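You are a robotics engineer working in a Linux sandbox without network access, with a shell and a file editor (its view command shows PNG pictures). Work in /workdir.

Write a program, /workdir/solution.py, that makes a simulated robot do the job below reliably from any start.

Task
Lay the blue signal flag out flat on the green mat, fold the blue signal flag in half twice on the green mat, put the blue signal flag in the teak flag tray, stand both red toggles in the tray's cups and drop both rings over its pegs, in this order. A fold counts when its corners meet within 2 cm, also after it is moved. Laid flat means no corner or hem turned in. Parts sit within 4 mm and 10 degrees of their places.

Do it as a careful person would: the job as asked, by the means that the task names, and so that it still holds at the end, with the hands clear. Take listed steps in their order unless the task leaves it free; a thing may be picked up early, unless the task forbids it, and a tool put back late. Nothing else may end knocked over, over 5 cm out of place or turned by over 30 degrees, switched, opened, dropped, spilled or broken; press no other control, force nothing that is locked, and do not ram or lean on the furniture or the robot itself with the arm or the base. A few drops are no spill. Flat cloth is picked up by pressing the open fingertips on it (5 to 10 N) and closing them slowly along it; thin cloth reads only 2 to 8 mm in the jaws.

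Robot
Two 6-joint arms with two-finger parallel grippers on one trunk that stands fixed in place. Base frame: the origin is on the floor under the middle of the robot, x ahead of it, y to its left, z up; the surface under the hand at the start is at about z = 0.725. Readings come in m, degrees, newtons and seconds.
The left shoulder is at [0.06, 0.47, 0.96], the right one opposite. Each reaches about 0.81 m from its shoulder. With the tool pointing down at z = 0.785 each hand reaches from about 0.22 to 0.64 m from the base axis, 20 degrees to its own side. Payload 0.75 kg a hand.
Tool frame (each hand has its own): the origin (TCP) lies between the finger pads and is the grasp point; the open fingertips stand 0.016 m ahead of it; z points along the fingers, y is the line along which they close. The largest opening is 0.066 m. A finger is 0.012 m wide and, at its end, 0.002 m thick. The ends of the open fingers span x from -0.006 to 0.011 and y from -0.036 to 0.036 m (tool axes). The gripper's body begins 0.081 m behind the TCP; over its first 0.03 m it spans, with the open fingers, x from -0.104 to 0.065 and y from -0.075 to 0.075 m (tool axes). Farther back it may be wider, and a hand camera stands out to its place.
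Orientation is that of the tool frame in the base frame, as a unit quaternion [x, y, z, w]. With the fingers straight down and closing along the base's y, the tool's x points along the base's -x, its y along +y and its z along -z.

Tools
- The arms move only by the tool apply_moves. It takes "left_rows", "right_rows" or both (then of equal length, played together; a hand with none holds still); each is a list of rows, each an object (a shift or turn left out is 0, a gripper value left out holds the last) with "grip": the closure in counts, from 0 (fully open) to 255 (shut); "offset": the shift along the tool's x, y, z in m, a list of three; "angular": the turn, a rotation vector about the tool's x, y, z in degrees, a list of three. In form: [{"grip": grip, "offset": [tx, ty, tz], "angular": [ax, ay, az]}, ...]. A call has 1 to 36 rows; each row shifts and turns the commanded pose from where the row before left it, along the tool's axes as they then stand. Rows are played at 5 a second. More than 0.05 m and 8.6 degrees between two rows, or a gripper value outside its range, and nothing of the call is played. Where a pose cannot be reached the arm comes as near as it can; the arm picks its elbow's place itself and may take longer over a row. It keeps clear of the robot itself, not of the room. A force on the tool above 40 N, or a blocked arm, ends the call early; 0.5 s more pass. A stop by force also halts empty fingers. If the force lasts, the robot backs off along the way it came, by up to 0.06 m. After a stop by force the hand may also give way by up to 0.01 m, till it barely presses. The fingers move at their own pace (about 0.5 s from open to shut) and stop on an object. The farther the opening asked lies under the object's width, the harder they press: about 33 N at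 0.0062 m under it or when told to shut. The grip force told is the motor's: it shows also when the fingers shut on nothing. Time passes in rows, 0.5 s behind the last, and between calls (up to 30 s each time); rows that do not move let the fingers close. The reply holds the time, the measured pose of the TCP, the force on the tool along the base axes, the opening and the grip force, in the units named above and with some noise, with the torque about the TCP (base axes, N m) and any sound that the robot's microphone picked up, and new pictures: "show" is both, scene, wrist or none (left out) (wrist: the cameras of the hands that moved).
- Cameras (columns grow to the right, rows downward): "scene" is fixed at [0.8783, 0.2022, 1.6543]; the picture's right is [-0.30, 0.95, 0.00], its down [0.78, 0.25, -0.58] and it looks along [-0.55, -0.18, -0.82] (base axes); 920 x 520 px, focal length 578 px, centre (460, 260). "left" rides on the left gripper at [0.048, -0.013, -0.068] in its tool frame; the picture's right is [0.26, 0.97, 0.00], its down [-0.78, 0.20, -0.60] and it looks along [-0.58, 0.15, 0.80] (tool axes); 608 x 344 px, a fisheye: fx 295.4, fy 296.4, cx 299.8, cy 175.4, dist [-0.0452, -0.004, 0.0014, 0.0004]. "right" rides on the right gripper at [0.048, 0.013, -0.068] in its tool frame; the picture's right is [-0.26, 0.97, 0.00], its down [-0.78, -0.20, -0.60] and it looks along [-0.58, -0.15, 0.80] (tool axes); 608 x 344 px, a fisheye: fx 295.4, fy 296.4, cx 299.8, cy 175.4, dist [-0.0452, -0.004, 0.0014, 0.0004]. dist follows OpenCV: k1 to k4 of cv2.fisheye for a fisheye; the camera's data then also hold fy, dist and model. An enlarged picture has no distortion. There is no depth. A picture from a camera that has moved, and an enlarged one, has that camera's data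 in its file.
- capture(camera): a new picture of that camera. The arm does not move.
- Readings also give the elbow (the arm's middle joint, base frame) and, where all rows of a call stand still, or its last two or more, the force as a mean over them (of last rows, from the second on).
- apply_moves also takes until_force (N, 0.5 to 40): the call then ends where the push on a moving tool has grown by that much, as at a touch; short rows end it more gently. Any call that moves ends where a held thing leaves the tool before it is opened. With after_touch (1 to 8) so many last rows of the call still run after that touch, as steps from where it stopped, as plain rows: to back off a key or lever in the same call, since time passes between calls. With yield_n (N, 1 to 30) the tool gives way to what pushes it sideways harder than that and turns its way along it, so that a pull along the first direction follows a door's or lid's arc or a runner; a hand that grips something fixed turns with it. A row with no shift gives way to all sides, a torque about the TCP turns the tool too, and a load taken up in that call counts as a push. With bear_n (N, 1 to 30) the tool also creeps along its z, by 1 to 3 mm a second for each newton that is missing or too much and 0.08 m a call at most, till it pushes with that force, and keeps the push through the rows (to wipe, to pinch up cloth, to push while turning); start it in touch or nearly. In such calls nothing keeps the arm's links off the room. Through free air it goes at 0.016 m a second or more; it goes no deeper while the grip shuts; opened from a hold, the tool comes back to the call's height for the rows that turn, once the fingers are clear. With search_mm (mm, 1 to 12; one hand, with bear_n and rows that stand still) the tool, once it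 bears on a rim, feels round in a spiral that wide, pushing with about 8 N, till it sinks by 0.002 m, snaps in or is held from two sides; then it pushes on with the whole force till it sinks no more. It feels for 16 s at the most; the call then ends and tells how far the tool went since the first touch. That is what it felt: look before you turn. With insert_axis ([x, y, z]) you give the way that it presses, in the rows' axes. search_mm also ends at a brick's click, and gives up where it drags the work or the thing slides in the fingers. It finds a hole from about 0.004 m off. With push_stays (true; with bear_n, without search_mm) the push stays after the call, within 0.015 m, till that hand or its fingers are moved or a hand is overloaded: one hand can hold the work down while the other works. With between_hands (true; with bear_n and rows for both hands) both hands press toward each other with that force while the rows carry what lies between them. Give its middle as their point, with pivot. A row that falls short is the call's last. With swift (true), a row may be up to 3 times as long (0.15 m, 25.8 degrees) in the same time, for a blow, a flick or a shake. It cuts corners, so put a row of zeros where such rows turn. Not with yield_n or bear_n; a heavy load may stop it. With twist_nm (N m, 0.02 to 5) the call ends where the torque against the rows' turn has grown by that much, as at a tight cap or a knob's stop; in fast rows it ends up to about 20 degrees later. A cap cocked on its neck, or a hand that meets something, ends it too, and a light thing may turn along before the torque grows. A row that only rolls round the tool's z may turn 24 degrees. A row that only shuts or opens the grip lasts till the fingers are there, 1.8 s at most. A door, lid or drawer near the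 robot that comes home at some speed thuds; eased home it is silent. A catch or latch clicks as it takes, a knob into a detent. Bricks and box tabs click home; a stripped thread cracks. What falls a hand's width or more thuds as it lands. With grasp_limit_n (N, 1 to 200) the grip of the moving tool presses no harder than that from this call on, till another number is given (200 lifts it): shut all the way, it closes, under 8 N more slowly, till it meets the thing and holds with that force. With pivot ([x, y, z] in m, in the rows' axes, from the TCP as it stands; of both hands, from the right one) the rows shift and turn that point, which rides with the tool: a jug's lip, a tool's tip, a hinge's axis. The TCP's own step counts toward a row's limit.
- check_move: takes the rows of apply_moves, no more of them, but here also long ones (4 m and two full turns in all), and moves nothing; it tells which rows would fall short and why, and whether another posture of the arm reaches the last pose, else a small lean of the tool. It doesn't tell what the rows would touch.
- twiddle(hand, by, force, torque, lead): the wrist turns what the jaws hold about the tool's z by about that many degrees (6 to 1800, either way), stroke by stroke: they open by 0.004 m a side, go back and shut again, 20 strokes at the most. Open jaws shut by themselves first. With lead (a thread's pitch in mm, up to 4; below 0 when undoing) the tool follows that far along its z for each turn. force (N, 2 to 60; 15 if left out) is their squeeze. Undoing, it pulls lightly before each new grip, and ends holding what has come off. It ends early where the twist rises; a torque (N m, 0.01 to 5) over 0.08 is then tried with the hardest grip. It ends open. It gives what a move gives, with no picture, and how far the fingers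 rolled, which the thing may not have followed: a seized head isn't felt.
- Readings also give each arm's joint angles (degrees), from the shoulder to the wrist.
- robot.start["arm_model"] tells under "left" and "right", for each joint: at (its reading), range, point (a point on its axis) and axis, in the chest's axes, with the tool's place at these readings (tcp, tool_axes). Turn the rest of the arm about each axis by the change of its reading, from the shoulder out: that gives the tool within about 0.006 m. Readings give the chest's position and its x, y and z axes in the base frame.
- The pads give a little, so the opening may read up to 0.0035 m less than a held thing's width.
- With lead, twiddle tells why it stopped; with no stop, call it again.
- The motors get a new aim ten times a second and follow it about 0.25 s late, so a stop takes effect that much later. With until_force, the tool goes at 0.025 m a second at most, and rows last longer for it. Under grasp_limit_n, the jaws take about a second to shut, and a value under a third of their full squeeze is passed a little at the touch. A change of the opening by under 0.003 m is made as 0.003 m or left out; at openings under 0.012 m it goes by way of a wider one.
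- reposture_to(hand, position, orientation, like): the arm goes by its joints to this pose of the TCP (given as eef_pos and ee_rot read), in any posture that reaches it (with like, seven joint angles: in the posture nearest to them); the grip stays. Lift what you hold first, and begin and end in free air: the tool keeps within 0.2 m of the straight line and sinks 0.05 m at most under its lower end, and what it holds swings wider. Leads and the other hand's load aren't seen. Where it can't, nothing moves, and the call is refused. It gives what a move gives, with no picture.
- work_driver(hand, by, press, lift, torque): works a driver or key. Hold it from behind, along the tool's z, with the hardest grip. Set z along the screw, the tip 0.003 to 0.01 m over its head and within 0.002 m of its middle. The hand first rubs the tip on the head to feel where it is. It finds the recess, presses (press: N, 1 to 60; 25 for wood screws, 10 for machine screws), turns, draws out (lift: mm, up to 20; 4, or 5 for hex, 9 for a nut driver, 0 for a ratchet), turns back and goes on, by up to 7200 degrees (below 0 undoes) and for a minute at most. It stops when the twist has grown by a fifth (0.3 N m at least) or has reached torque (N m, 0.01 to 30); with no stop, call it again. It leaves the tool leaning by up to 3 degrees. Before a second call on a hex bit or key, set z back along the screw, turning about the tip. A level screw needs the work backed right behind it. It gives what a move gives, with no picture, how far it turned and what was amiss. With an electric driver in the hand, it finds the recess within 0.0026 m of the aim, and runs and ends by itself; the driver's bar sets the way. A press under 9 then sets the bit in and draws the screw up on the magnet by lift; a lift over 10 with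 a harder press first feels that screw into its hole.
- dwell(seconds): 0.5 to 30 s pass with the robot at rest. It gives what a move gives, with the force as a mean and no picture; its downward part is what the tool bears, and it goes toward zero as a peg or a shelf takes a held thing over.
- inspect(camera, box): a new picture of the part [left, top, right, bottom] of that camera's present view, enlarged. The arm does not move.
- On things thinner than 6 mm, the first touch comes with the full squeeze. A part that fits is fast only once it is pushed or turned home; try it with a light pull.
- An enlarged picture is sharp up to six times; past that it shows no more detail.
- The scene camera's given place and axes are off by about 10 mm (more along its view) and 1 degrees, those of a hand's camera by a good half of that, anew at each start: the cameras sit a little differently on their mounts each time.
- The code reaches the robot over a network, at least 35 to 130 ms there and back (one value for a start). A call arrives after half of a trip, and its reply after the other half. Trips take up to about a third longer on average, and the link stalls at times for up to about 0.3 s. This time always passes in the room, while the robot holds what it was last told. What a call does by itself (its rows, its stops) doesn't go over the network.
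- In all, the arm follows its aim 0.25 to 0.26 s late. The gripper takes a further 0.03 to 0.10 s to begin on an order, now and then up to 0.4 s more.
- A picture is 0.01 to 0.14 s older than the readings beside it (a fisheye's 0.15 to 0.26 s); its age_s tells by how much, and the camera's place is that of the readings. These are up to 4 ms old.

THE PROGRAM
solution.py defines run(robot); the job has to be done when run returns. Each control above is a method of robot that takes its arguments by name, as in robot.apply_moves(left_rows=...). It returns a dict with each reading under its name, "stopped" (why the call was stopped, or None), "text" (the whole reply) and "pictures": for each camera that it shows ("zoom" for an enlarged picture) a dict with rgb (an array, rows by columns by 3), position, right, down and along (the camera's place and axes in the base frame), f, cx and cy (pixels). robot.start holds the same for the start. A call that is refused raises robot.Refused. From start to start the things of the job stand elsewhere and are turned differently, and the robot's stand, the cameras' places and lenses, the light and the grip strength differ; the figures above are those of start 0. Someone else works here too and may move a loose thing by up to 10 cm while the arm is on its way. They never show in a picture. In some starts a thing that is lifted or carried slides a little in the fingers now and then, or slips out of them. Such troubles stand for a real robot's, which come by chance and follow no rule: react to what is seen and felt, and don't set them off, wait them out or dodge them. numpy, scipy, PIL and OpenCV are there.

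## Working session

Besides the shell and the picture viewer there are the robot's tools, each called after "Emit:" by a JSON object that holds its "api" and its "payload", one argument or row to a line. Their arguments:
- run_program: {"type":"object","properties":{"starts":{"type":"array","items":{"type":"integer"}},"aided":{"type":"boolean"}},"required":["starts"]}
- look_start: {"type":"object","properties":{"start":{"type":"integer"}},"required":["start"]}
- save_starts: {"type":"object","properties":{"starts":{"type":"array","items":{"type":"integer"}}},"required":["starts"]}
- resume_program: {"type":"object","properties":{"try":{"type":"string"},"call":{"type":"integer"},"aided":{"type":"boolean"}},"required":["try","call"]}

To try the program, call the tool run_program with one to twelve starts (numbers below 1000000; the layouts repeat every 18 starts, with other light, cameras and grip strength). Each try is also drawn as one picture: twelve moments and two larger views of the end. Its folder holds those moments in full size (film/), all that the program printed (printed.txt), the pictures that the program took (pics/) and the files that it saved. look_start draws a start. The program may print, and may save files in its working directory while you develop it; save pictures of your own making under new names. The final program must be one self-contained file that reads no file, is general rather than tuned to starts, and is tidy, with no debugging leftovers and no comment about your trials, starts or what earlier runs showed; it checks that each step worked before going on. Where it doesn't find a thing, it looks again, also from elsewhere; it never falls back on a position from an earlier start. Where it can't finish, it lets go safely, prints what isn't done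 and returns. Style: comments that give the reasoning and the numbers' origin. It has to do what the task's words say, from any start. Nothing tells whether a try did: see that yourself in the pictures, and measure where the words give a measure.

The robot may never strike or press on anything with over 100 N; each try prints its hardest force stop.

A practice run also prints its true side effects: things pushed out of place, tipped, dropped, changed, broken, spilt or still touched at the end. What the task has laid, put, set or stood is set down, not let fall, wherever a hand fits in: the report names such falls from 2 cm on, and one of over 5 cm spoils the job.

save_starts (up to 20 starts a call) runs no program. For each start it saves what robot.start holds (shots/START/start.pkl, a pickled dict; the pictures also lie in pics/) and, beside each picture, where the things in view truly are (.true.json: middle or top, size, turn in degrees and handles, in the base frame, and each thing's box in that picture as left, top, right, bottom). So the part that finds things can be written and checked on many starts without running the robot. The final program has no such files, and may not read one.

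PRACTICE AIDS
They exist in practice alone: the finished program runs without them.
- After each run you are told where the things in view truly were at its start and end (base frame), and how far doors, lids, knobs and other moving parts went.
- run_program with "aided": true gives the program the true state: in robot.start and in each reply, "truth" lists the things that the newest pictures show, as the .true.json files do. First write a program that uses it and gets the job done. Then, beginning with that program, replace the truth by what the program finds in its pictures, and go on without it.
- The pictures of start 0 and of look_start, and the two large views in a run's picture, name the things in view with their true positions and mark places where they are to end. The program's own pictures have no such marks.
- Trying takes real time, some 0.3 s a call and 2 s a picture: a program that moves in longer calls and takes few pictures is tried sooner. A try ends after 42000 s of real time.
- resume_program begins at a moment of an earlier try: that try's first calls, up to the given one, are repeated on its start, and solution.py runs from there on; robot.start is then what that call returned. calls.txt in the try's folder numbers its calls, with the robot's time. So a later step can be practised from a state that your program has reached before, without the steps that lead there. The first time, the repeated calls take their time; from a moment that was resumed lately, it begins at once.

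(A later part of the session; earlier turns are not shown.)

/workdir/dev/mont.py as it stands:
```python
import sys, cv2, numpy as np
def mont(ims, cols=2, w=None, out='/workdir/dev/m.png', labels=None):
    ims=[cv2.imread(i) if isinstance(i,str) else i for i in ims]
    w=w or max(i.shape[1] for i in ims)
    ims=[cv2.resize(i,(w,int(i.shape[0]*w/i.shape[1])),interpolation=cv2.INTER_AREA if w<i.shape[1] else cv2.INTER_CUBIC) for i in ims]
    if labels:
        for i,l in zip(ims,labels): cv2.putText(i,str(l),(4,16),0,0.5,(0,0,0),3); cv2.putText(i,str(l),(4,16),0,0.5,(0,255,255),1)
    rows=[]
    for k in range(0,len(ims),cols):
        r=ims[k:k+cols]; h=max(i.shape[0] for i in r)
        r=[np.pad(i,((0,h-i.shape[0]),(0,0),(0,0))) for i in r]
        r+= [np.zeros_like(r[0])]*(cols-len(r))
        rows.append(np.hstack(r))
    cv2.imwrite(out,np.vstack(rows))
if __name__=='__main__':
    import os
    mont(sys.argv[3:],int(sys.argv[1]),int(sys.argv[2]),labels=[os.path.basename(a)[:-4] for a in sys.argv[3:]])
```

```bash
cd /workdir; cat dev/devtools.py dev/g1.py; cat dev/tp.py
```

```text
import pickle, os, time, traceback
np.set_printoptions(suppress=True,linewidth=200,precision=4)
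_f=open("log.txt","w")
def log(*a):
    _f.write(" ".join(str(i) for i in a)+"\n"); _f.flush()
def thing(r,name): return [t for t in r.get('truth',[]) if t['name']==name]
def logflag(rig,tag=''):
    f=thing(rig.reply,'blue signal flag')
    if f: f=f[0]; log('   flag',tag,f['own_corners'],'open',f['lies_open'],'top',f['top_z'])
    return f
def logarm(rig,tag,goals=None):
    for a in goals or rig.arms:
        log(f"{tag:9s}{a.name[0]} t{rig.reply['t']:.1f} tip",tips_of(a.pose).round(4),'err',((tips_of(a.pose)-tips_of(goals[a]))*1000).round(1) if goals else '','F',a.force,'w',a.width,rig.reply[a.name+'_grasp_force'],rig.reply['stopped'] or '')
def save_cal(rig,mat,name='cal.pkl'):
    pickle.dump(dict(bal=[c.balance for c in [rig.scene]+rig.arms],fingers=[a.fingers for a in rig.arms],mat=mat.place,scene=rig.scene.mount,arms={a.name:(a.offsets,a.mount,a.command,a.grip) for a in rig.arms}),open(name,'wb'))
def load_cal(rig,name,cmd=False):
    d=pickle.load(open(name,'rb')); rig.scene.mount=d['scene']
    for c,b in zip([rig.scene]+rig.arms,d['bal']): c.balance=b
    for a,f in zip(rig.arms,d['fingers']): a.fingers=f
    for a in rig.arms:
        a.offsets,a.mount=d['arms'][a.name][:2]
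        if cmd: a.command,a.grip=d['arms'][a.name][2:]
    return Mat(*d['mat'])

_n=[0]
def snap(rig,tag,c=(0.42,0.02),half=0.26,z=TABLE):
    P=rig.scene_view.pixels(np.array([[c[0]+a*half*0.8,c[1]+b*half,z] for a in(-1,1) for b in(-1,1)]))
    v=rig.look(rig.scene,np.r_[np.maximum(P.min(0),0),np.minimum(P.max(0),[919,519])])
    keep(v,tag); return v
def keep(v,tag):
    _n[0]+=1; cv2.imwrite(f's{_n[0]:02d}_{tag}.jpg',np.clip(v.rgb[...,::-1],0,255).astype(np.uint8))
START=int(os.getcwd().split('start')[-1].split('_')[0])
VIEWS=[]; DEV=dict(off=np.zeros(2))
def pack(v): return dict(rgb=np.clip(v.rgb,0,255).astype(np.uint8),focal=v.focal,centre=v.centre,dist=v.dist,pose=v.pose,who=v.owner.name,tool=getattr(v.owner,'pose',None),width=getattr(v.owner,'width',None))
def mm(x): return (np.asarray(x)*1000).round().astype(int).tolist()
def truth(rig,name='blue signal flag'):
    if rig.reply.get('truth'): DEV['truth']=rig.reply['truth']
    return [t for t in DEV.get('truth',[]) if t['name']==name]
def true_corners(rig):
    f=truth(rig); return np.array(f[0]['own_corners'])+np.r_[DEV['off'],0] if f else None
def dbg(kind,*a):
    if kind=='log': return log('  ',*a)
    if kind=='reach':
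        e=np.linalg.norm(tips_of(a[0].chain(a[2])[0])-tips_of(a[1]))
        if e>0.002: log('   UNREACHED',a[0].name,mm(e),mm(tips_of(a[1])),np.degrees(a[2]).round())
        return
    rig=a[0]; t=f"t{rig.reply['t']:.0f}"
    if kind=='state':
        C=true_corners(rig); s=''
        if C is not None:
            f=truth(rig)[0]; D=np.linalg.norm(C[:,None]-C,axis=2)*1000
            s=f"C {mm(C-UP*TABLE)} d03 {D[0,3]:.0f} d12 {D[1,2]:.0f} MAX {D.max():.0f} open {f['lies_open']} top {f['top_z']}".replace(', ',',')
        log(f"S {a[1]:8s}",t,*[f"{x.name[0]}{mm(tips_of(x.pose)-UP*TABLE)}w{x.width*1000:.1f}".replace(', ',',') for x in a[2]],s,(rig.reply['stopped'] or '')[:50])
    elif kind=='stroke': log('     stroke',*[f"{x.name[0]} {np.degrees(np.arcsin(x.pose[2,1])-a[2][x]):.2f} z{(tips_of(x.pose)[2]-TABLE)*1000:.1f} F{x.force[2]:.0f} w{x.width*1000:.1f} |" for x in a[1]],(rig.reply['stopped'] or '')[:50])
    elif kind=='keep':
        truth(rig)
        for v in a[2:]: keep(v,a[1]+v.owner.name[0]); VIEWS.append((a[1],pack(v),DEV.get('truth'),DEV['off']))
    elif kind=='zoom': dbg('keep',rig,a[1],rig.look(a[2],(120,0,480,220)))
    elif kind=='wrist': dbg('keep',rig,a[1],rig.look(a[2]))
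    elif kind=='corners':
        C=true_corners(rig)
        log('   V',a[1],*[None if c is None else mm((c.point-(0 if C is None else C[i]))[:2]) for i,c in enumerate(a[2])])
    elif kind=='upper':
        C=true_corners(rig); arm,c,g=a[1:]; i=0 if c.inward[1]<0 else 1
        log('   V upper',arm.name[0],None if g is None else mm(g),'' if C is None else f"true {mm([(C[3-i]-c.point)@c.along,(C[3-i]-c.point)@c.inward])} corner err {mm((c.point-C[i])[:2])}")
    elif kind=='tray':
        T=truth(rig,'teak flag tray'); log('   V tray',t,mm(a[1].place[:2]),round(a[1].yaw,1),'' if not T else f"err {mm(a[1].place[:2]-T[0]['centre'][:2]-DEV['off'])} {a[1].yaw-T[0]['yaw']-90:.1f}")
    elif kind=='arm': x=a[2]; log(f"   A {a[1]:8s}",t,x.name[0],((tips_of(x.pose)-UP*TABLE)*1000).round(1),f"w{x.width*1000:.1f}",'F',x.force,(rig.reply['stopped'] or '')[:60],*a[3:])
    elif kind=='goal': x=a[2]; log(f"   G {a[1]:8s}",t,x.name[0],'off',((tips_of(x.pose)-tips_of(a[3]))*1000).round(1),'rot',round(np.degrees(np.linalg.norm(rotvec(x.pose[:3,:3].T@a[3][:3,:3]))),1),'F',x.force,(rig.reply['stopped'] or '')[:60])
    elif kind=='part':
        dbg('keep',rig,a[1],a[3]); p=a[2]; T=truth(rig,'flag toggle')+truth(rig,'halyard ring'); s=''
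        if p and T:
            q=min(T,key=lambda q:np.linalg.norm(q['centre']-p.centre)); s=f"err {((p.centre-q['centre']-np.r_[DEV['off'],0])*1000).round(1)} {q['name'][-6:]} tilt {q['tilt']}"
        log('   P',a[1],t,*([p.NAME,mm(p.centre-TABLE*UP),f'tilt {p.tilt:.0f}'] if p else ['NONE']),s)
    elif kind in globals(): globals()[kind](*a)
def begin(robot):
    """fresh start or resumed try"""
    path=f'/workdir/dev/cal/{START}.pkl'
    if robot.start['t']>1:
        s0=pickle.load(open('/workdir/shots/0/start.pkl','rb'))
        for k in ('arm_model','chest axes','chest position'): robot.start.setdefault(k,s0[k])
    rig=Rig(robot)
    if os.path.exists(path) and (robot.start['t']>1 or DEV.get('cached',True)):
        mat=load_cal(rig,path)
        for x in rig.arms: x.grip=255*(1-x.width/JAW)
    else:
        mat=calibrate(rig); save_cal(rig,mat)
    import json
    T=json.load(open(f'/workdir/shots/{START%18}/pics/000_scene.true.json'))['things']
    DEV['off']=mat.place[:2]-[t for t in T if t['name']=='green mat'][0]['top'][:2]
    return rig,mat
def guarded(f):
    def run(robot):
        try: f(robot)
        except Trouble as e: log('TROUBLE',e); print('TROUBLE',e)
        except Exception: log(traceback.format_exc()); print('CRASH')
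        finally: pickle.dump(VIEWS,open('views.pkl','wb'))
    return run
def fresh(rig):
    if not rig.reply.get('truth'):
        r=rig.robot.capture(camera='scene')
        if r.get('truth'): DEV['truth']=r['truth']
    return true_corners(rig)
def aim(rig,goals): log('   aim',*[f"{a.name[0]}{((tips_of(a.pose)-tips_of(T))*1000).round(1)}" for a,T in goals.items()])
def pinched(rig):
    C=fresh(rig)
    if C is not None: log('PINCH',*[f"{a.name[0]} w{a.width*1000:.1f} d {mm([tips_of(a.pose)[0]-C[i,0], C[3-i,0]-tips_of(a.pose)[0]])}" for i,a in enumerate(rig.arms)])
def aim2(rig,arm,T):
    C=true_corners(rig); log('   aim2',arm.name[0],((tips_of(arm.pose)-tips_of(T))*1000).round(1),round(wrapped(bearing(arm.pose[:3,1])-bearing(T[:3,1])),1),*([] if C is None else ['vs truth y',mm(tips_of(arm.pose)[1]-C[:,1].mean()),'yaw',round(wrapped(bearing(arm.pose[:3,1])-bearing(C[0]+C[3]-C[1]-C[2])),1)]))
def pairs(rig, tag):
    C=fresh(rig)
    if C is None: return
    f = truth(rig)[0]
    log(f"P {tag:7s} t{rig.reply['t']:.0f} L short/in/z", mm([C[0,0]-C[3,0], C[0,1]-C[3,1]]), mm(C[[0,3],2]-TABLE), 'R', mm([C[1,0]-C[2,0], C[2,1]-C[1,1]]), mm(C[[1,2],2]-TABLE), 'at', mm(C[0,:2]), mm(C[1,:2]), f['lies_open'], f['top_z'])
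def shape(rig, tag):
    C=fresh(rig)
    if C is None: return
    f = truth(rig)[0]; D = np.linalg.norm(C[:, None] - C, axis=2) * 1000; H=np.linalg.norm((C[:, None] - C)[...,:2], axis=2) * 1000; m = C.mean(0) * [1, 1, 0] + TABLE * UP
    log(f"Q {tag:7s} t{rig.reply['t']:.0f} MAX {D.max():.0f} H {H.max():.0f} at {mm(m[:2])} {mm(C - m)} top {f['top_z']}".replace(', ', ','), *[f"w{a.width*1000:.1f}" for a in rig.arms], (rig.reply['stopped'] or '')[:60])
ORDER=[216,217,218,219,220,221,222,223,224,228,230,232]
ORDER=[216,217,218,219,220,221,222,223,224,228,230,232]
S1={'old':[(87,123,22),(170,65,18),(203,42,14),(221,25,10),(228,14,6)],'fast':[(115,112,22),(196,52,16),(222,25,9),(228,14,6)]}
S2={'fast':[(0,185,30),(115,130,20),(205,58,4),(240,22,-8),(275,8,-22)],
    'comb':[(0,185,30),(50,152,27),(100,138,23),(150,122,18),(197,92,11),(240,58,4),(275,22,-8),(300,8,-22)],
    'both':[(0,185,30),(110,142,22),(185,108,14),(245,58,4),(277,22,-8),(300,8,-22)]}
def snap2(rig, tag, c):
    if 'sv' not in DEV: DEV['sv'] = rig.look(rig.scene)
    dbg('keep', rig, tag, rig.close_up(rig.scene, DEV['sv'], [[c[0] + x, c[1] + y, TABLE + z] for x in (-0.1, 0.1) for y in (-0.18, 0.18) for z in (0, 0.2)]))

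def second_fold(rig, mat, left, right):
    arm, other = (rig.right, rig.left) if mat.place[1] < 0.02 else (rig.left, rig.right)
    opening, force, yaw = 0.065, 10.0, bearing(left - right) - 90
    spot = (left + right) / 2 - TUNE['back'] * heading(yaw) + TUNE['ybias'] * LEFT
    lean = first_good(range(0, 30, 2), lambda lean: arm.stretch(tips_at(spot + [0, 0, 0.05], attitude(yaw, lean))) < REACH - 0.005)
    aim = goal = tips_at(spot, attitude(yaw, lean))
    rig.travel({other: resting_place(other), arm: shifted(goal, UP * 0.05)}, 0.07, jaws={arm: opening})
    for attempt in range(3):
        press(rig, {arm: aim}, force, {arm: opening}, 0.012)
        miss = (tips_of(arm.pose) - spot) * [1, 1, 0]
        dbg('aim2', rig, arm, goal)
        if abs(miss[1]) < 0.002 or attempt == 2:
            break
        aim = shifted(aim, -0.6 * miss)
        let_up(rig, [arm])
    pinch(rig, {arm: goal}, force, opening)
    taken, end, turned = arm.pose, -0.05 if arm is rig.left else -0.14, -arm.side * 180
    log('   lean', lean); shape(rig, 'pinched'); dbg('wrist', rig, 'shut', arm)

    def hand(xy, height, yaw, tilt, lean=0.0):
        def pose(give):
            return tips_at(at(xy, TABLE + height), tilted(attitude(yaw, lean), -LEFT, tilt - arm.side * give))
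        return pose(first_good(range(0, 50, 2), lambda give: arm.stretch(pose(give)) < REACH - 0.01))

    x = min(mat.place[0] - 0.03, 0.40); sw = TUNE['swing2']; y0 = tips_of(taken)[1]
    rows = [hand([x, end + (sw[-1][0] - way) / 1000], height / 1000, turned, tilt) for way, height, tilt in sw]
    rig.run({arm: [arm.joints]}, push={arm: -UP})
    if has_cloth([arm]):
        rig.move({arm: [hand(tips_of(taken), height, yaw, 0, share * lean)
                        for height, share in ((0.02, 1), (0.09, 1), (0.15, 0.5), (0.2, 0))]}, 0.08, rest=2)
        dbg('shape', rig, 'hang'); snap2(rig, 'hang', tips_of(taken))
    if has_cloth([arm]):
        rig.move({arm: [hand([x, y0 + arm.side * 0.06], 0.2, turned * u, 0) for u in (0.33, 0.67, 1)]}, 0.1)
        rig.move({arm: [shifted(rows[0], UP * 0.01), rows[0]]}, 0.1, rest=4); shape(rig, 'ready')
    if not has_cloth([arm]):
        release(rig, {arm: shifted(arm.pose, UP * 0.01)})
        return None
    swing(rig, {arm: rows[1:-1]})
    release(rig, {arm: rows[-1]})
    dbg('shape', rig, 'FOLD2')
    return np.array([x + 0.01, end + 0.07, TABLE])

def view_tips(rig, arm, tag, u, z=0.0):
    K = at(fresh(rig).mean(0), TABLE + z); other = rig.left if arm is rig.right else rig.right
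    v = rig.peer({arm: tips_at(K + UP * 0.06 - u * 0.005, attitude(bearing(-u), 15)), other: resting_place(other)}, 0.05, jaws={arm: JAW})[arm]
    dbg('keep', rig, tag, v, rig.close_up(arm, v, [K + [x, y, 0] for x in (-0.05, 0.05) for y in (-0.05, 0.05)]))

def squeeze(rig, arm, u, pull, z=0.0, force=9.0):
    C = fresh(rig) * [1, 1, 0] + (TABLE + z) * UP; t = np.cross(UP, u)
    pairs_ = [(np.linalg.norm(C[i] - C[j]), i, j) for i in range(4) for j in range(i) if abs((C[i] - C[j]) @ t) > 1.1 * abs((C[i] - C[j]) @ u)]
    if not pairs_ or max(pairs_)[0] < 0.010: log('   nothing to squeeze'); return False
    d, i, j = max(pairs_); e = unit(C[i] - C[j]); e *= np.sign(e @ t)
    opening = min(JAW, d + 0.006); yaw = bearing(e) + 90; lean = 15
    mid = (C[i] + C[j]) / 2 - 0.009 * u
    R = attitude(yaw, lean); goal = tips_at(at(mid - 0.0085 * R[:, 0], TABLE + z), R)
    log('   squeeze', i, j, mm(d), 'yaw', round(yaw), 'pull', pull)
    rig.move({arm: shifted(goal, UP * 0.035)}, 0.15, jaws={arm: opening})
    press(rig, {arm: goal}, force, {arm: opening}, 0.008); aim(rig, {arm: goal})
    stroke(rig, {arm: goal}, force, {arm: [[opening]]}); dbg('wrist', rig, 'down', arm); shape(rig, 'down')
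    start = tips_of(arm.pose); n = 3 if opening > 0.03 else 2
    for s in np.arange(1, n + 1) / n:
        width = opening + s * (0.003 - opening)
        if pull:
            tips = at(start + u * pull * s, tips_of(arm.pose)[2])
            if rig.move({arm: tips_at(tips, R)}, 0.03, push={arm: force * (0.4 * u - UP)}, jaws={arm: width})['stopped']:
                arm.push = np.zeros(3); bear(rig, [arm], force)
        stroke(rig, {arm: goal}, force, {arm: [[width]]})
    shape(rig, 'shut'); dbg('wrist', rig, 'sqshut', arm)
    rig.run({arm: [arm.joints] * 2}, push={arm: -UP}, jaws={arm: 0.012})
    rig.move({arm: [shifted(arm.pose, UP * h) for h in (0.004, 0.008, 0.035)]}, 0.1)
    return True

@guarded
def run(robot):
    rig,mat=begin(robot); keeper=TrayKeeper(rig); k=ORDER.index(START)
    b=['fast','comb','both'][k%3]; back=[0.045,0.058][k//3%2]; log('mode',b,back)
    TUNE.update(bias=(0.001,0.006),swing1=S1['fast'],swing2=S2[b],ybias=-0.002,back=back)
    middle=fold_flag(rig,mat,keeper)
    u=heading(135)
    for n in range(2):
        view_tips(rig,rig.left,'tips',u)
        if np.ptp(fresh(rig),axis=0).max()>0.09 or not squeeze(rig,rig.left,u,[0.03,0][(k//6+n)%2]): break
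        shape(rig,f'SQ{n}')
    else: view_tips(rig,rig.left,'tips',u)
    stow_flag(rig,keeper,middle); log('STOWED',rig.reply['t'])
import sys,glob,pickle,time,re,json; sys.path.insert(0,'/workdir/dev')
from mont import mont
exec('\n\n'.join(open(f).read() for f in sorted(glob.glob('/workdir/src/*.py'))))
NOTE=[]
def dbg(kind,*a):
    if kind=='log': NOTE.append(' '.join(map(str,a)).replace('np.float64',''))
def note():
    s='; '.join(NOTE); NOTE.clear(); return s
def mk(d):
    v=View.__new__(View); v.rgb=d['rgb'].astype(np.float32); v.focal=d['focal']; v.centre=d['centre']; v.dist=d['dist']; v.pose=d['pose']; v.eye=v.pose[:3,3]; return v
np.set_printoptions(suppress=True,linewidth=200,precision=3)
def mm(x): return (np.asarray(x)*1000).round().astype(int).tolist()
def load(run,tags):
    for d in sorted(glob.glob(f'/workdir/runs/{run}_start*' if len(run)==3 else f'/workdir/runs/{run}')):
        for tag,v,T,off in pickle.load(open(d+'/views.pkl','rb')):
            if tag in tags: yield int(d.split('start')[-1]),tag,mk(v),v,T,np.r_[off,0]
def things(T,name,off): return [(np.array(t['centre'])+off,t) for t in T if t['name']==name]
```

```bash
cd /workdir; ls runs | sed 's/_start.*//' | sort | uniq -c | tail -22 | tr '\n' ' '; echo; for d in runs/044_*; do echo $d $(grep -h '^mode' $d/log.txt); grep -h -E '^P FOLD1|^Q (FOLD2|seen)|aim2' $d/log.txt | cut -c1-170; done
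```

```text
      1 023       1 024       1 025       1 026      12 027      12 029      12 030      12 031      12 032      12 033      12 034      12 035      12 036      12 037      12 038      12 039      12 040       4 041       3 042       4 043      12 044      12 045 
runs/044_start216 mode old faster
P FOLD1   t56 L short/in/z [4, 6] [3, 12] R [2, 0] [0, 1] at [446, 191] [445, -188] 0.46 0.743
   aim2 r [-0.4 -0.7  0.5] 0.5 vs truth y -3 yaw -0.9
Q FOLD2   t92 MAX 83 H 83 at [432,22] [[-6,16,6],[-34,8,0],[40,-30,2],[0,5,12]] top 0.764 w65.8 w14.3 
Q seen    t98 MAX 83 H 83 at [432,22] [[-6,16,6],[-34,8,0],[40,-30,2],[0,5,12]] top 0.764 w65.8 w66.1 
Q seen    t120 MAX 84 H 84 at [443,-355] [[-14,12,12],[-33,-7,8],[51,-8,7],[-5,3,19]] top 0.772 w65.8 w66.1 
runs/044_start217 mode fast faster
P FOLD1   t60 L short/in/z [10, 9] [2, 13] R [6, 0] [0, 0] at [453, 181] [444, -198] 0.47 0.74
   aim2 r [-1.8 -0.4  0.4] -0.6 vs truth y -3 yaw -2.2
Q FOLD2   t102 MAX 43 H 43 at [448,11] [[-7,15,7],[-9,8,3],[21,-17,1],[-5,-5,13]] top 0.758 w66.1 w15.4 
Q seen    t108 MAX 43 H 43 at [448,11] [[-7,15,7],[-9,8,4],[21,-17,1],[-5,-5,13]] top 0.758 w66.1 w66.1 
Q seen    t132 MAX 43 H 42 at [569,-375] [[-4,14,14],[-6,5,9],[21,-21,7],[-12,3,20]] top 0.765 w66.1 w65.8 
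runs/044_start218 mode old fast
P FOLD1   t58 L short/in/z [6, 5] [3, 11] R [4, -1] [0, 0] at [455, 211] [447, -167] 0.48 0.74
   aim2 l [ 0.3 -2.   1.5] -0.6 vs truth y -1 yaw -1.4
   aim2 l [-0.6  1.8  1.4] -0.1 vs truth y 0 yaw -1.1
Q FOLD2   t102 MAX 52 H 52 at [438,118] [[6,11,4],[-24,8,1],[18,-23,1],[1,3,12]] top 0.764 w15.0 w66.0 
Q seen    t107 MAX 52 H 52 at [438,118] [[6,11,4],[-24,8,1],[18,-23,1],[1,3,12]] top 0.764 w15.0 w66.0 
Q seen    t130 MAX 51 H 51 at [537,-374] [[9,9,10],[-22,13,6],[12,-26,7],[2,5,17]] top 0.773 w15.0 w65.5 
runs/044_start219 mode fast faster
P FOLD1   t59 L short/in/z [3, 7] [4, 12] R [6, -5] [0, 0] at [457, 173] [450, -202] 0.48 0.742
   aim2 r [1.1 2.2 1.6] 0.6 vs truth y 0 yaw -0.4
   aim2 r [-0.3 -2.   1.4] 0.6 vs truth y -4 yaw -1.0
   aim2 r [-0.3  1.6  1.6] 0.7 vs truth y 1 yaw -1.2
Q FOLD2   t115 MAX 24 H 19 at [451,4] [[-5,8,9],[8,-6,0],[6,-2,0],[-10,1,15]] top 0.757 w66.0 w14.6 
Q seen    t121 MAX 24 H 19 at [451,4] [[-5,8,9],[8,-6,0],[6,-2,0],[-10,1,15]] top 0.757 w66.0 w65.7 
Q seen    t143 MAX 28 H 23 at [496,-403] [[-2,8,13],[8,-11,6],[4,-3,6],[-10,4,21]] top 0.761 w66.0 w66.0 
runs/044_start220 mode old faster
P FOLD1   t65 L short/in/z [5, 6] [3, 14] R [1, 0] [0, 1] at [447, 173] [451, -205] 0.46 0.745
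   aim2 r [ 0.5 -1.1  0.2] -0.1 vs truth y -5 yaw -2.0
Q FOLD2   t103 MAX 30 H 25 at [464,8] [[-3,4,7],[4,-1,4],[10,-7,0],[-13,3,16]] top 0.752 w66.0 w14.5 
Q seen    t109 MAX 30 H 25 at [464,8] [[-3,4,7],[4,-1,4],[10,-7,0],[-13,3,16]] top 0.752 w66.0 w66.0 
Q seen    t131 MAX 29 H 24 at [494,-364] [[-3,4,14],[7,-2,11],[9,-4,6],[-14,2,22]] top 0.761 w66.0 w66.0 
runs/044_start221 mode fast fast
P FOLD1   t70 L short/in/z [1, 9] [3, 17] R [0, -1] [0, 1] at [450, 176] [446, -203] 0.47 0.742
   aim2 r [0.1 0.3 1.1] -0.6 vs truth y 0 yaw -1.2
Q FOLD2   t108 MAX 86 H 86 at [434,17] [[-8,14,4],[-36,13,1],[40,-28,3],[3,2,11]] top 0.758 w65.9 w14.7 
Q seen    t114 MAX 86 H 86 at [434,17] [[-8,14,4],[-36,13,1],[40,-28,3],[3,2,11]] top 0.758 w65.9 w65.7 
Q seen    t136 MAX 90 H 90 at [443,-347] [[-9,12,10],[-36,7,9],[49,-23,8],[-3,5,19]] top 0.771 w65.9 w65.7 
runs/044_start222 mode old faster
P FOLD1   t57 L short/in/z [3, 9] [3, 17] R [2, -1] [0, 0] at [451, 179] [446, -200] 0.46 0.747
   aim2 r [0.  0.4 0.8] -0.5 vs truth y 0 yaw -2.3
Q FOLD2   t97 MAX 39 H 39 at [457,6] [[-4,18,2],[-2,-4,0],[11,-18,0],[-4,3,18]] top 0.756 w65.7 w15.2 
Q seen    t103 MAX 39 H 39 at [457,6] [[-4,18,2],[-2,-4,0],[11,-18,0],[-4,3,18]] top 0.756 w65.7 w66.1 
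Q seen    t128 MAX 39 H 39 at [505,-417] [[0,18,9],[-2,-7,7],[9,-20,7],[-7,10,24]] top 0.765 w65.7 w66.1 
runs/044_start223 mode fast faster
P FOLD1   t58 L short/in/z [2, 8] [3, 13] R [7, -2] [0, 0] at [446, 207] [450, -171] 0.45 0.743
   aim2 l [-0.4 -0.1 -0.3] -0.8 vs truth y -6 yaw -2.9
Q FOLD2   t99 MAX 64 H 64 at [451,94] [[-20,21,2],[14,-7,5],[28,-22,1],[-20,8,15]] top 0.758 w15.4 w66.0 
Q seen    t104 MAX 64 H 64 at [451,94] [[-20,21,2],[14,-7,5],[28,-22,1],[-20,8,15]] top 0.758 w15.4 w66.0 
Q seen    t127 MAX 60 H 59 at [517,-304] [[-22,15,8],[19,-9,8],[30,-12,7],[-26,5,21]] top 0.772 w15.4 w66.0 
runs/044_start224 mode old fast
P FOLD1   t64 L short/in/z [13, 4] [3, 14] R [7, 2] [0, 1] at [452, 178] [451, -200] 0.47 0.742
   aim2 r [1.  1.9 0.7] 0.6 vs truth y -2 yaw -1.6
Q FOLD2   t102 MAX 33 H 30 at [463,1] [[4,8,4],[3,0,1],[8,-15,0],[-14,6,15]] top 0.754 w65.5 w14.5 
Q seen    t108 MAX 33 H 30 at [463,1] [[4,8,4],[3,0,1],[8,-15,0],[-14,6,14]] top 0.754 w65.5 w66.0 
Q seen    t134 MAX 31 H 28 at [538,-409] [[6,7,10],[2,-3,7],[4,-12,6],[-14,9,19]] top 0.767 w65.5 w66.0 
runs/044_start228 mode fast faster
P FOLD1   t66 L short/in/z [6, 7] [3, 12] R [8, 0] [0, 0] at [445, 267] [447, -113] 0.45 0.739
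   aim2 l [-1.8  1.  -0.3] 0.7 vs truth y -3 yaw -0.1
Q FOLD2   t108 MAX 50 H 50 at [475,143] [[-5,16,4],[-1,2,0],[19,-28,1],[-12,9,13]] top 0.755 w14.8 w65.6 
Q seen    t113 MAX 50 H 50 at [475,143] [[-5,16,4],[-1,2,0],[19,-28,1],[-12,9,13]] top 0.755 w14.8 w65.6 
Q seen    t136 MAX 50 H 48 at [477,-283] [[-8,13,11],[-1,1,6],[23,-22,7],[-15,7,20]] top 0.766 w14.8 w66.0 
runs/044_start230 mode old faster
P FOLD1   t62 L short/in/z [2, 5] [3, 12] R [2, -1] [0, 0] at [453, 130] [447, -248] 0.46 0.743
   aim2 r [ 1.8 -0.1  0.4] -0.3 vs truth y -3 yaw -1.2
Q FOLD2   t99 MAX 130 H 130 at [440,-15] [[-44,25,2],[-26,-20,0],[73,-32,4],[-3,27,9]] top 0.769 w65.6 w15.5 
Q seen    t105 MAX 130 H 130 at [440,-15] [[-44,25,2],[-26,-20,0],[73,-32,4],[-3,27,9]] top 0.769 w65.6 w65.8 
Q seen    t128 MAX 169 H 169 at [490,-379] [[-64,25,13],[-49,-9,6],[98,-22,22],[15,6,9]] top 0.767 w65.6 w65.8 
runs/044_start232 mode fast fast
P FOLD1   t66 L short/in/z [3, 8] [3, 11] R [1, -1] [0, 0] at [447, 261] [447, -118] 0.45 0.741
   aim2 l [-0.1 -0.3 -0.6] 0.3 vs truth y -5 yaw -0.5
Q FOLD2   t103 MAX 84 H 83 at [438,167] [[-19,22,4],[-19,11,0],[40,-36,17],[-1,2,10]] top 0.751 w14.5 w66.0 
Q seen    t108 MAX 84 H 83 at [438,167] [[-19,22,4],[-19,11,0],[40,-36,17],[-1,2,10]] top 0.751 w14.5 w66.0 
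Q seen    t132 MAX 89 H 89 at [390,-264] [[-31,7,10],[-20,-4,6],[57,-4,14],[-7,2,18]] top 0.771 w14.5 w66.0 
```

```bash
cd /workdir; for d in runs/045_*; do echo $d $(grep -h '^mode' $d/log.txt); grep -h -E '^P FOLD1|^Q (pinched|hang|ready|FOLD2|SQ.|seen)|aim2' $d/log.txt | cut -c1-150; done
```

```text
runs/045_start216 mode fast 0.045
P FOLD1   t64 L short/in/z [6, 8] [3, 11] R [-2, 0] [0, 1] at [455, 187] [441, -191] 0.46 0.745
   aim2 r [2.  2.9 0.4] -0.2 vs truth y 0 yaw -0.5
   aim2 r [-1.3  1.4  0.6] 0.8 vs truth y 0 yaw 0.4
Q pinched t88 MAX 318 H 318 at [451,-3] [[3,161,2],[-3,-157,0],[3,-156,0],[-3,153,12]] top 0.769 w65.5 w3.8 
Q hang    t93 MAX 38 H 38 at [458,1] [[7,1,36],[-19,0,41],[7,-20,54],[4,18,54]] top 0.944 w65.5 w3.2 
Q ready   t103 MAX 39 H 38 at [331,164] [[-4,8,25],[18,-3,32],[-7,16,47],[-6,-22,40]] top 0.922 w65.5 w2.1 
Q FOLD2   t108 MAX 39 H 39 at [323,-4] [[-4,14,0],[9,9,2],[-14,-1,0],[8,-23,0]] top 0.787 w65.5 w14.7 
Q SQ0     t131 MAX 39 H 39 at [294,27] [[-5,14,0],[3,8,1],[-5,2,2],[7,-23,0]] top 0.787 w11.5 w14.7 
Q seen    t137 MAX 39 H 39 at [294,27] [[-5,14,0],[3,8,1],[-5,2,2],[7,-23,0]] top 0.787 w66.1 w66.1 
Q seen    t159 MAX 27 H 27 at [374,-402] [[-11,-1,6],[15,7,7],[1,1,9],[-3,-6,6]] top 0.79 w66.1 w66.1 
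runs/045_start217 mode comb 0.045
P FOLD1   t58 L short/in/z [-1, 9] [3, 15] R [4, -3] [0, 0] at [446, 182] [447, -197] 0.45 0.745
   aim2 r [0.3 1.5 0.3] -0.1 vs truth y -1 yaw 0.4
Q pinched t75 MAX 307 H 307 at [453,-6] [[-3,155,3],[4,-150,0],[2,-152,0],[-4,146,17]] top 0.763 w66.1 w3.1 
Q hang    t80 MAX 64 H 64 at [453,-10] [[1,11,36],[-8,5,53],[-1,-40,61],[9,23,63]] top 0.938 w66.1 w2.0 
Q ready   t90 MAX 160 H 143 at [385,169] [[11,-22,1],[78,5,0],[-62,39,72],[-27,-23,42]] top 0.94 w66.1 w1.7 
Q FOLD2   t101 MAX 151 H 151 at [366,-10] [[35,25,0],[72,13,0],[-73,-31,0],[-33,-6,0]] top 0.775 w66.1 w14.8 
Q seen    t112 MAX 151 H 151 at [366,-10] [[35,25,0],[72,13,0],[-73,-31,0],[-33,-6,0]] top 0.775 w66.1 w65.5 
Q seen    t134 MAX 160 H 160 at [477,-361] [[52,46,6],[60,33,9],[-76,-48,20],[-35,-32,7]] top 0.775 w66.1 w65.8 
runs/045_start218 mode both 0.045
P FOLD1   t58 L short/in/z [3, 2] [3, 12] R [-8, 4] [0, 0] at [452, 213] [448, -166] 0.47 0.744
   aim2 l [-0.1 -0.3  1.3] 0.1 vs truth y -1 yaw 1.1
Q pinched t75 MAX 283 H 283 at [477,20] [[6,141,3],[-7,-142,0],[0,-137,0],[0,138,15]] top 0.761 w3.0 w66.0 
Q hang    t80 MAX 63 H 63 at [476,26] [[-1,15,54],[-6,-7,52],[13,-34,71],[-5,26,62]] top 0.942 w2.7 w66.0 
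Q ready   t89 MAX 95 H 92 at [320,247] [[-5,-17,43],[0,-2,42],[-16,51,66],[20,-34,43]] top 0.923 w2.7 w66.0 
Q FOLD2   t94 MAX 21 H 21 at [312,93] [[1,2,0],[8,8,0],[-9,-6,0],[1,-3,0]] top 0.749 w15.2 w66.0 
Q SQ0     t112 MAX 5 H 5 at [282,124] [[0,1,0],[2,2,0],[-2,0,0],[1,-3,0]] top 0.753 w11.5 w66.0 
Q seen    t118 MAX 5 H 5 at [282,124] [[0,1,0],[2,2,0],[-2,0,0],[1,-3,0]] top 0.753 w66.0 w66.0 
Q seen    t141 MAX 21 H 20 at [370,-377] [[-5,-4,6],[2,2,6],[5,10,14],[-3,-8,6]] top 0.768 w66.0 w65.8 
runs/045_start219 mode fast 0.058
P FOLD1   t54 L short/in/z [2, 11] [3, 11] R [11, -5] [0, 0] at [446, 182] [452, -197] 0.45 0.746
   aim2 r [2.4 1.6 1.5] 0.1 vs truth y -5 yaw 0.8
Q pinched t70 MAX 315 H 315 at [444,-14] [[8,157,3],[3,-147,0],[-12,-157,0],[2,147,11]] top 0.762 w66.0 w2.5 
Q hang    t74 MAX 63 H 63 at [431,-11] [[2,-4,28],[-15,-3,35],[7,-28,45],[7,35,52]] top 0.946 w66.0 w1.9 
Q ready   t84 MAX 117 H 109 at [372,120] [[40,-27,2],[49,20,0],[-41,40,32],[-47,-32,41]] top 0.923 w66.0 w1.9 
Q FOLD2   t93 MAX 127 H 127 at [368,15] [[46,47,0],[50,9,56],[-54,-11,1],[-42,-45,0]] top 0.798 w66.0 w14.9 
Q seen    t104 MAX 127 H 127 at [368,15] [[46,47,0],[50,8,56],[-54,-11,1],[-42,-45,0]] top 0.798 w66.0 w65.4 
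Q seen    t126 MAX 113 H 113 at [400,-372] [[54,31,6],[41,4,32],[-49,-15,6],[-45,-21,6]] top 0.767 w66.0 w66.0 
runs/045_start220 mode comb 0.058
P FOLD1   t63 L short/in/z [10, 5] [3, 11] R [6, -1] [0, 1] at [454, 171] [451, -207] 0.47 0.744
   aim2 r [-1.4 -0.   0.5] 0.3 vs truth y -4 yaw -0.4
Q pinched t81 MAX 309 H 309 at [447,-13] [[0,156,3],[8,-154,0],[3,-154,0],[-12,152,11]] top 0.758 w66.0 w3.5 
Q hang    t86 MAX 46 H 44 at [449,-16] [[1,6,33],[5,1,46],[12,-20,54],[-17,14,39]] top 0.946 w66.0 w2.0 
Q ready   t97 MAX 66 H 60 at [321,147] [[2,-11,29],[-4,-4,42],[-20,29,62],[23,-13,35]] top 0.933 w66.0 w1.8 
Q FOLD2   t104 MAX 43 H 43 at [318,-4] [[-3,14,0],[-8,8,1],[-16,-6,1],[26,-16,0]] top 0.764 w66.0 w14.7 
Q SQ0     t125 MAX 39 H 39 at [293,27] [[-6,7,0],[-8,3,0],[-11,2,4],[25,-13,0]] top 0.764 w12.0 w14.7 
Q seen    t131 MAX 39 H 39 at [293,27] [[-6,7,0],[-8,3,0],[-11,2,4],[25,-13,0]] top 0.764 w66.0 w66.0 
Q seen    t154 MAX 43 H 43 at [332,-404] [[-6,9,6],[-11,-2,8],[-13,-3,10],[30,-4,6]] top 0.771 w66.0 w65.5 
runs/045_start221 mode both 0.058
P FOLD1   t66 L short/in/z [-3, 12] [3, 18] R [1, -4] [0, 0] at [449, 180] [450, -198] 0.47 0.748
   aim2 r [-0.3  0.2  1. ] 0.2 vs truth y -4 yaw 0.3
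Q pinched t83 MAX 303 H 303 at [459,-7] [[-5,152,3],[5,-145,0],[5,-151,0],[-5,143,18]] top 0.765 w65.9 w2.1 
Q hang    t88 MAX 129 H 112 at [415,-7] [[-15,38,1],[-51,-1,0],[52,-46,63],[16,10,35]] top 0.931 w65.9 w2.1 
Q ready   t98 MAX 127 H 119 at [370,137] [[-12,-61,3],[44,12,0],[-17,58,47],[-17,-10,24]] top 0.921 w65.9 w1.9 
Q FOLD2   t104 MAX 229 H 229 at [351,6] [[-11,-2,0],[103,70,0],[-92,-50,0],[1,-19,2]] top 0.768 w65.9 w14.7 
Q seen    t115 MAX 229 H 229 at [351,6] [[-11,-2,0],[103,70,0],[-92,-50,0],[1,-19,2]] top 0.768 w65.9 w65.9 
Q seen    t138 MAX 287 H 287 at [357,-367] [[33,130,33],[-9,86,32],[-26,-151,27],[3,-63,6]] top 0.784 w65.9 w65.7 
Q seen    t154 MAX 286 H 286 at [368,-368] [[31,130,33],[-11,85,32],[-24,-151,27],[3,-63,6]] top 0.784 w65.9 w65.7 
Q seen    t177 MAX 280 H 280 at [372,-384] [[30,132,24],[-18,76,6],[-14,-146,26],[1,-62,6]] top 0.776 w65.9 w65.9 
Q seen    t196 MAX 264 H 263 at [371,-408] [[25,129,28],[-26,69,6],[-3,-133,19],[4,-64,6]] top 0.772 w65.9 w65.9 
runs/045_start222 mode fast 0.045
P FOLD1   t63 L short/in/z [6, 5] [3, 14] R [2, 1] [0, 1] at [446, 171] [449, -207] 0.47 0.741
   aim2 r [1.9 0.8 1.3] 0.1 vs truth y -3 yaw -0.6
Q pinched t79 MAX 308 H 308 at [454,-19] [[-4,156,3],[9,-152,0],[7,-152,1],[-12,148,15]] top 0.763 w66.1 w3.4 
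Q hang    t84 MAX 55 H 53 at [460,-34] [[1,7,37],[-10,3,49],[8,-31,63],[1,22,52]] top 0.941 w66.1 w1.9 
Q ready   t94 MAX 38 H 35 at [325,153] [[-3,-4,26],[8,2,35],[-9,17,51],[4,-15,34]] top 0.928 w66.1 w1.9 
Q FOLD2   t103 MAX 17 H 16 at [324,3] [[1,7,0],[3,0,2],[-9,-6,2],[6,0,0]] top 0.77 w66.1 w15.6 
Q SQ0     t122 MAX 13 H 12 at [320,8] [[1,7,1],[1,-3,1],[-7,-2,4],[6,-1,0]] top 0.772 w11.8 w15.6 
Q SQ1     t137 MAX 12 H 10 at [298,36] [[-3,5,0],[3,-3,6],[-2,-2,6],[2,-1,0]] top 0.773 w12.2 w15.6 
Q seen    t144 MAX 12 H 10 at [298,36] [[-3,5,0],[3,-3,6],[-2,-2,6],[2,-1,0]] top 0.773 w65.7 w66.1 
Q seen    t168 MAX 13 H 13 at [373,-402] [[-6,5,7],[3,-4,9],[3,1,11],[-1,-2,6]] top 0.772 w65.7 w66.1 
runs/045_start223 mode comb 0.045
P FOLD1   t57 L short/in/z [2, 12] [2, 11] R [10, -5] [0, 0] at [441, 217] [454, -162] 0.47 0.745
   aim2 l [ 2.4  1.9 -0.9] -0.5 vs truth y -6 yaw -0.8
Q pinched t74 MAX 301 H 301 at [457,25] [[1,150,2],[7,-143,0],[-1,-150,0],[-7,142,12]] top 0.758 w2.4 w65.6 
Q hang    t78 MAX 81 H 80 at [453,22] [[-2,16,38],[6,11,58],[6,-53,66],[-9,26,55]] top 0.946 w2.0 w65.6 
Q ready   t88 MAX 114 H 103 at [367,234] [[18,-33,1],[47,-9,4],[-45,38,53],[-20,5,40]] top 0.927 w2.0 w65.6 
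Q FOLD2   t99 MAX 60 H 59 at [365,95] [[13,-23,0],[33,9,0],[-26,7,10],[-21,8,0]] top 0.756 w14.8 w65.6 
Q SQ0     t118 MAX 53 H 45 at [363,107] [[16,-16,1],[22,-3,0],[-22,5,29],[-17,15,2]] top 0.757 w12.0 w65.6 
Q SQ1     t133 MAX 53 H 42 at [332,138] [[15,-15,0],[20,-4,0],[-21,5,33],[-16,14,0]] top 0.76 w12.2 w65.6 
Q seen    t140 MAX 54 H 42 at [332,138] [[15,-15,0],[20,-4,0],[-21,5,34],[-16,14,0]] top 0.76 w66.0 w65.6 
Q seen    t172 MAX 57 H 50 at [402,-416] [[16,20,6],[21,3,12],[-21,-13,34],[-16,-8,8]] top 0.765 w66.0 w66.0 
runs/045_start224 mode both 0.045
P FOLD1   t63 L short/in/z [-14, 4] [3, 14] R [-14, 2] [0, 0] at [438, 179] [437, -200] 0.47 0.746
   aim2 r [0.7 2.7 1. ] 0.6 vs truth y 1 yaw 0.6
   aim2 r [-0.4 -3.7  0.5] 0.0 vs truth y -1 yaw 0.5
   aim2 r [0.6 0.5 0.5] 0.0 vs truth y 7 yaw 0.6
Q pinched t98 MAX 296 H 296 at [461,-23] [[-2,150,3],[-9,-147,0],[3,-144,0],[9,140,19]] top 0.752 w66.0 w3.5 
Q hang    t102 MAX 60 H 53 at [461,-6] [[-5,6,56],[-11,-3,30],[11,-28,42],[6,25,69]] top 0.935 w66.0 w3.0 
Q ready   t112 MAX 64 H 64 at [325,164] [[4,-4,58],[11,-7,35],[-17,36,56],[3,-25,61]] top 0.928 w66.0 w2.0 
Q FOLD2   t119 MAX 123 H 123 at [355,-13] [[-5,8,0],[-13,32,0],[-31,26,0],[49,-67,1]] top 0.754 w66.0 w15.2 
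Q seen    t130 MAX 123 H 123 at [355,-13] [[-5,8,0],[-13,32,0],[-31,26,0],[49,-67,1]] top 0.754 w66.0 w65.5 
Q seen    t153 MAX 51 H 51 at [417,-383] [[-2,-11,6],[2,17,6],[-10,21,6],[9,-26,6]] top 0.767 w66.0 w66.0 
runs/045_start228 mode fast 0.058
P FOLD1   t60 L short/in/z [1, 8] [3, 12] R [8, -2] [0, 0] at [448, 267] [447, -112] 0.45 0.74
   aim2 l [ 1.9 -0.8 -0.2] 0.3 vs truth y -4 yaw 1.3
Q pinched t77 MAX 305 H 305 at [451,78] [[-3,156,2],[6,-149,0],[2,-150,0],[-4,142,12]] top 0.753 w2.0 w65.8 
Q hang    t82 MAX 54 H 53 at [444,76] [[1,7,32],[-2,0,49],[3,-30,55],[-2,23,47]] top 0.947 w2.0 w65.8 
Q ready   t91 MAX 56 H 54 at [328,222] [[-2,-5,21],[2,2,41],[-4,29,50],[4,-25,36]] top 0.935 w2.2 w65.8 
Q FOLD2   t97 MAX 26 H 26 at [331,111] [[9,12,0],[-7,-7,0],[-4,-7,1],[2,3,0]] top 0.758 w15.2 w65.8 
Q SQ0     t114 MAX 14 H 14 at [330,116] [[5,8,0],[-3,-3,0],[-1,-4,1],[-1,-3,0]] top 0.757 w11.6 w65.8 
Q SQ1     t130 MAX 9 H 9 at [305,148] [[4,6,0],[-3,-2,0],[-1,-3,1],[-1,-2,0]] top 0.757 w12.4 w65.8 
Q seen    t136 MAX 9 H 9 at [305,148] [[4,6,0],[-3,-2,0],[-1,-3,1],[-1,-2,0]] top 0.757 w66.0 w65.8 
Q seen    t160 MAX 13 H 12 at [356,-300] [[1,1,6],[-3,-4,9],[4,6,6],[-1,-4,6]] top 0.763 w66.0 w65.6 
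runs/045_start230 mode comb 0.058
P FOLD1   t70 L short/in/z [0, 7] [3, 12] R [-11, -17] [0, 0] at [449, 133] [431, -230] 0.47 0.745
   aim2 r [2.3 0.6 0.6] 0.8 vs truth y -6 yaw 3.0
Q pinched t87 MAX 306 H 306 at [452,-50] [[-4,152,3],[-4,-141,0],[11,-154,0],[-5,142,14]] top 0.761 w65.8 w3.4 
Q hang    t92 MAX 84 H 84 at [435,-64] [[-5,8,27],[-12,4,53],[15,-48,57],[3,35,47]] top 0.942 w65.8 w1.8 
Q ready   t103 MAX 186 H 178 at [390,150] [[3,-53,1],[85,-18,10],[-74,61,65],[-15,10,24]] top 0.928 w65.8 w1.8 
Q FOLD2   t108 MAX 182 H 181 at [379,-10] [[7,-16,2],[88,24,16],[-89,-16,0],[-6,8,0]] top 0.777 w65.8 w15.3 
Q seen    t120 MAX 182 H 181 at [379,-10] [[7,-16,2],[88,24,16],[-89,-16,0],[-6,8,0]] top 0.777 w65.8 w65.6 
Q seen    t142 MAX 186 H 185 at [447,-404] [[6,35,15],[72,57,7],[-57,-77,24],[-22,-16,6]] top 0.776 w65.8 w65.9 
runs/045_start232 mode both 0.058
P FOLD1   t58 L short/in/z [2, 16] [3, 19] R [10, -5] [0, 0] at [449, 270] [447, -109] 0.45 0.746
   aim2 l [-0.1 -2.6 -0.2] -0.8 vs truth y -7 yaw 0.7
   aim2 l [ 0.8  4.2 -0.5] 0.1 vs truth y -1 yaw 1.3
   aim2 l [-1.9  1.7 -0.3] -0.1 vs truth y -6 yaw 1.0
Q pinched t89 MAX 300 H 300 at [454,86] [[-5,150,3],[14,-136,0],[2,-150,0],[-12,135,19]] top 0.759 w2.7 w66.0 
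Q hang    t95 MAX 45 H 45 at [442,96] [[-6,1,32],[1,-2,52],[10,-21,57],[-6,21,55]] top 0.947 w1.8 w66.0 
Q ready   t104 MAX 96 H 82 at [360,250] [[35,-8,0],[22,8,0],[-35,35,49],[-20,-34,42]] top 0.924 w1.8 w66.0 
Q FOLD2   t109 MAX 117 H 117 at [368,126] [[51,35,0],[34,21,0],[-38,-26,9],[-46,-29,0]] top 0.756 w14.6 w66.0 
Q seen    t119 MAX 117 H 117 at [368,126] [[51,35,0],[34,21,0],[-38,-26,9],[-46,-29,0]] top 0.756 w63.6 w66.0 
Q seen    t142 MAX 117 H 117 at [354,-266] [[35,49,10],[27,33,6],[-28,-36,8],[-34,-45,6]] top 0.761 w63.6 w66.0 
```

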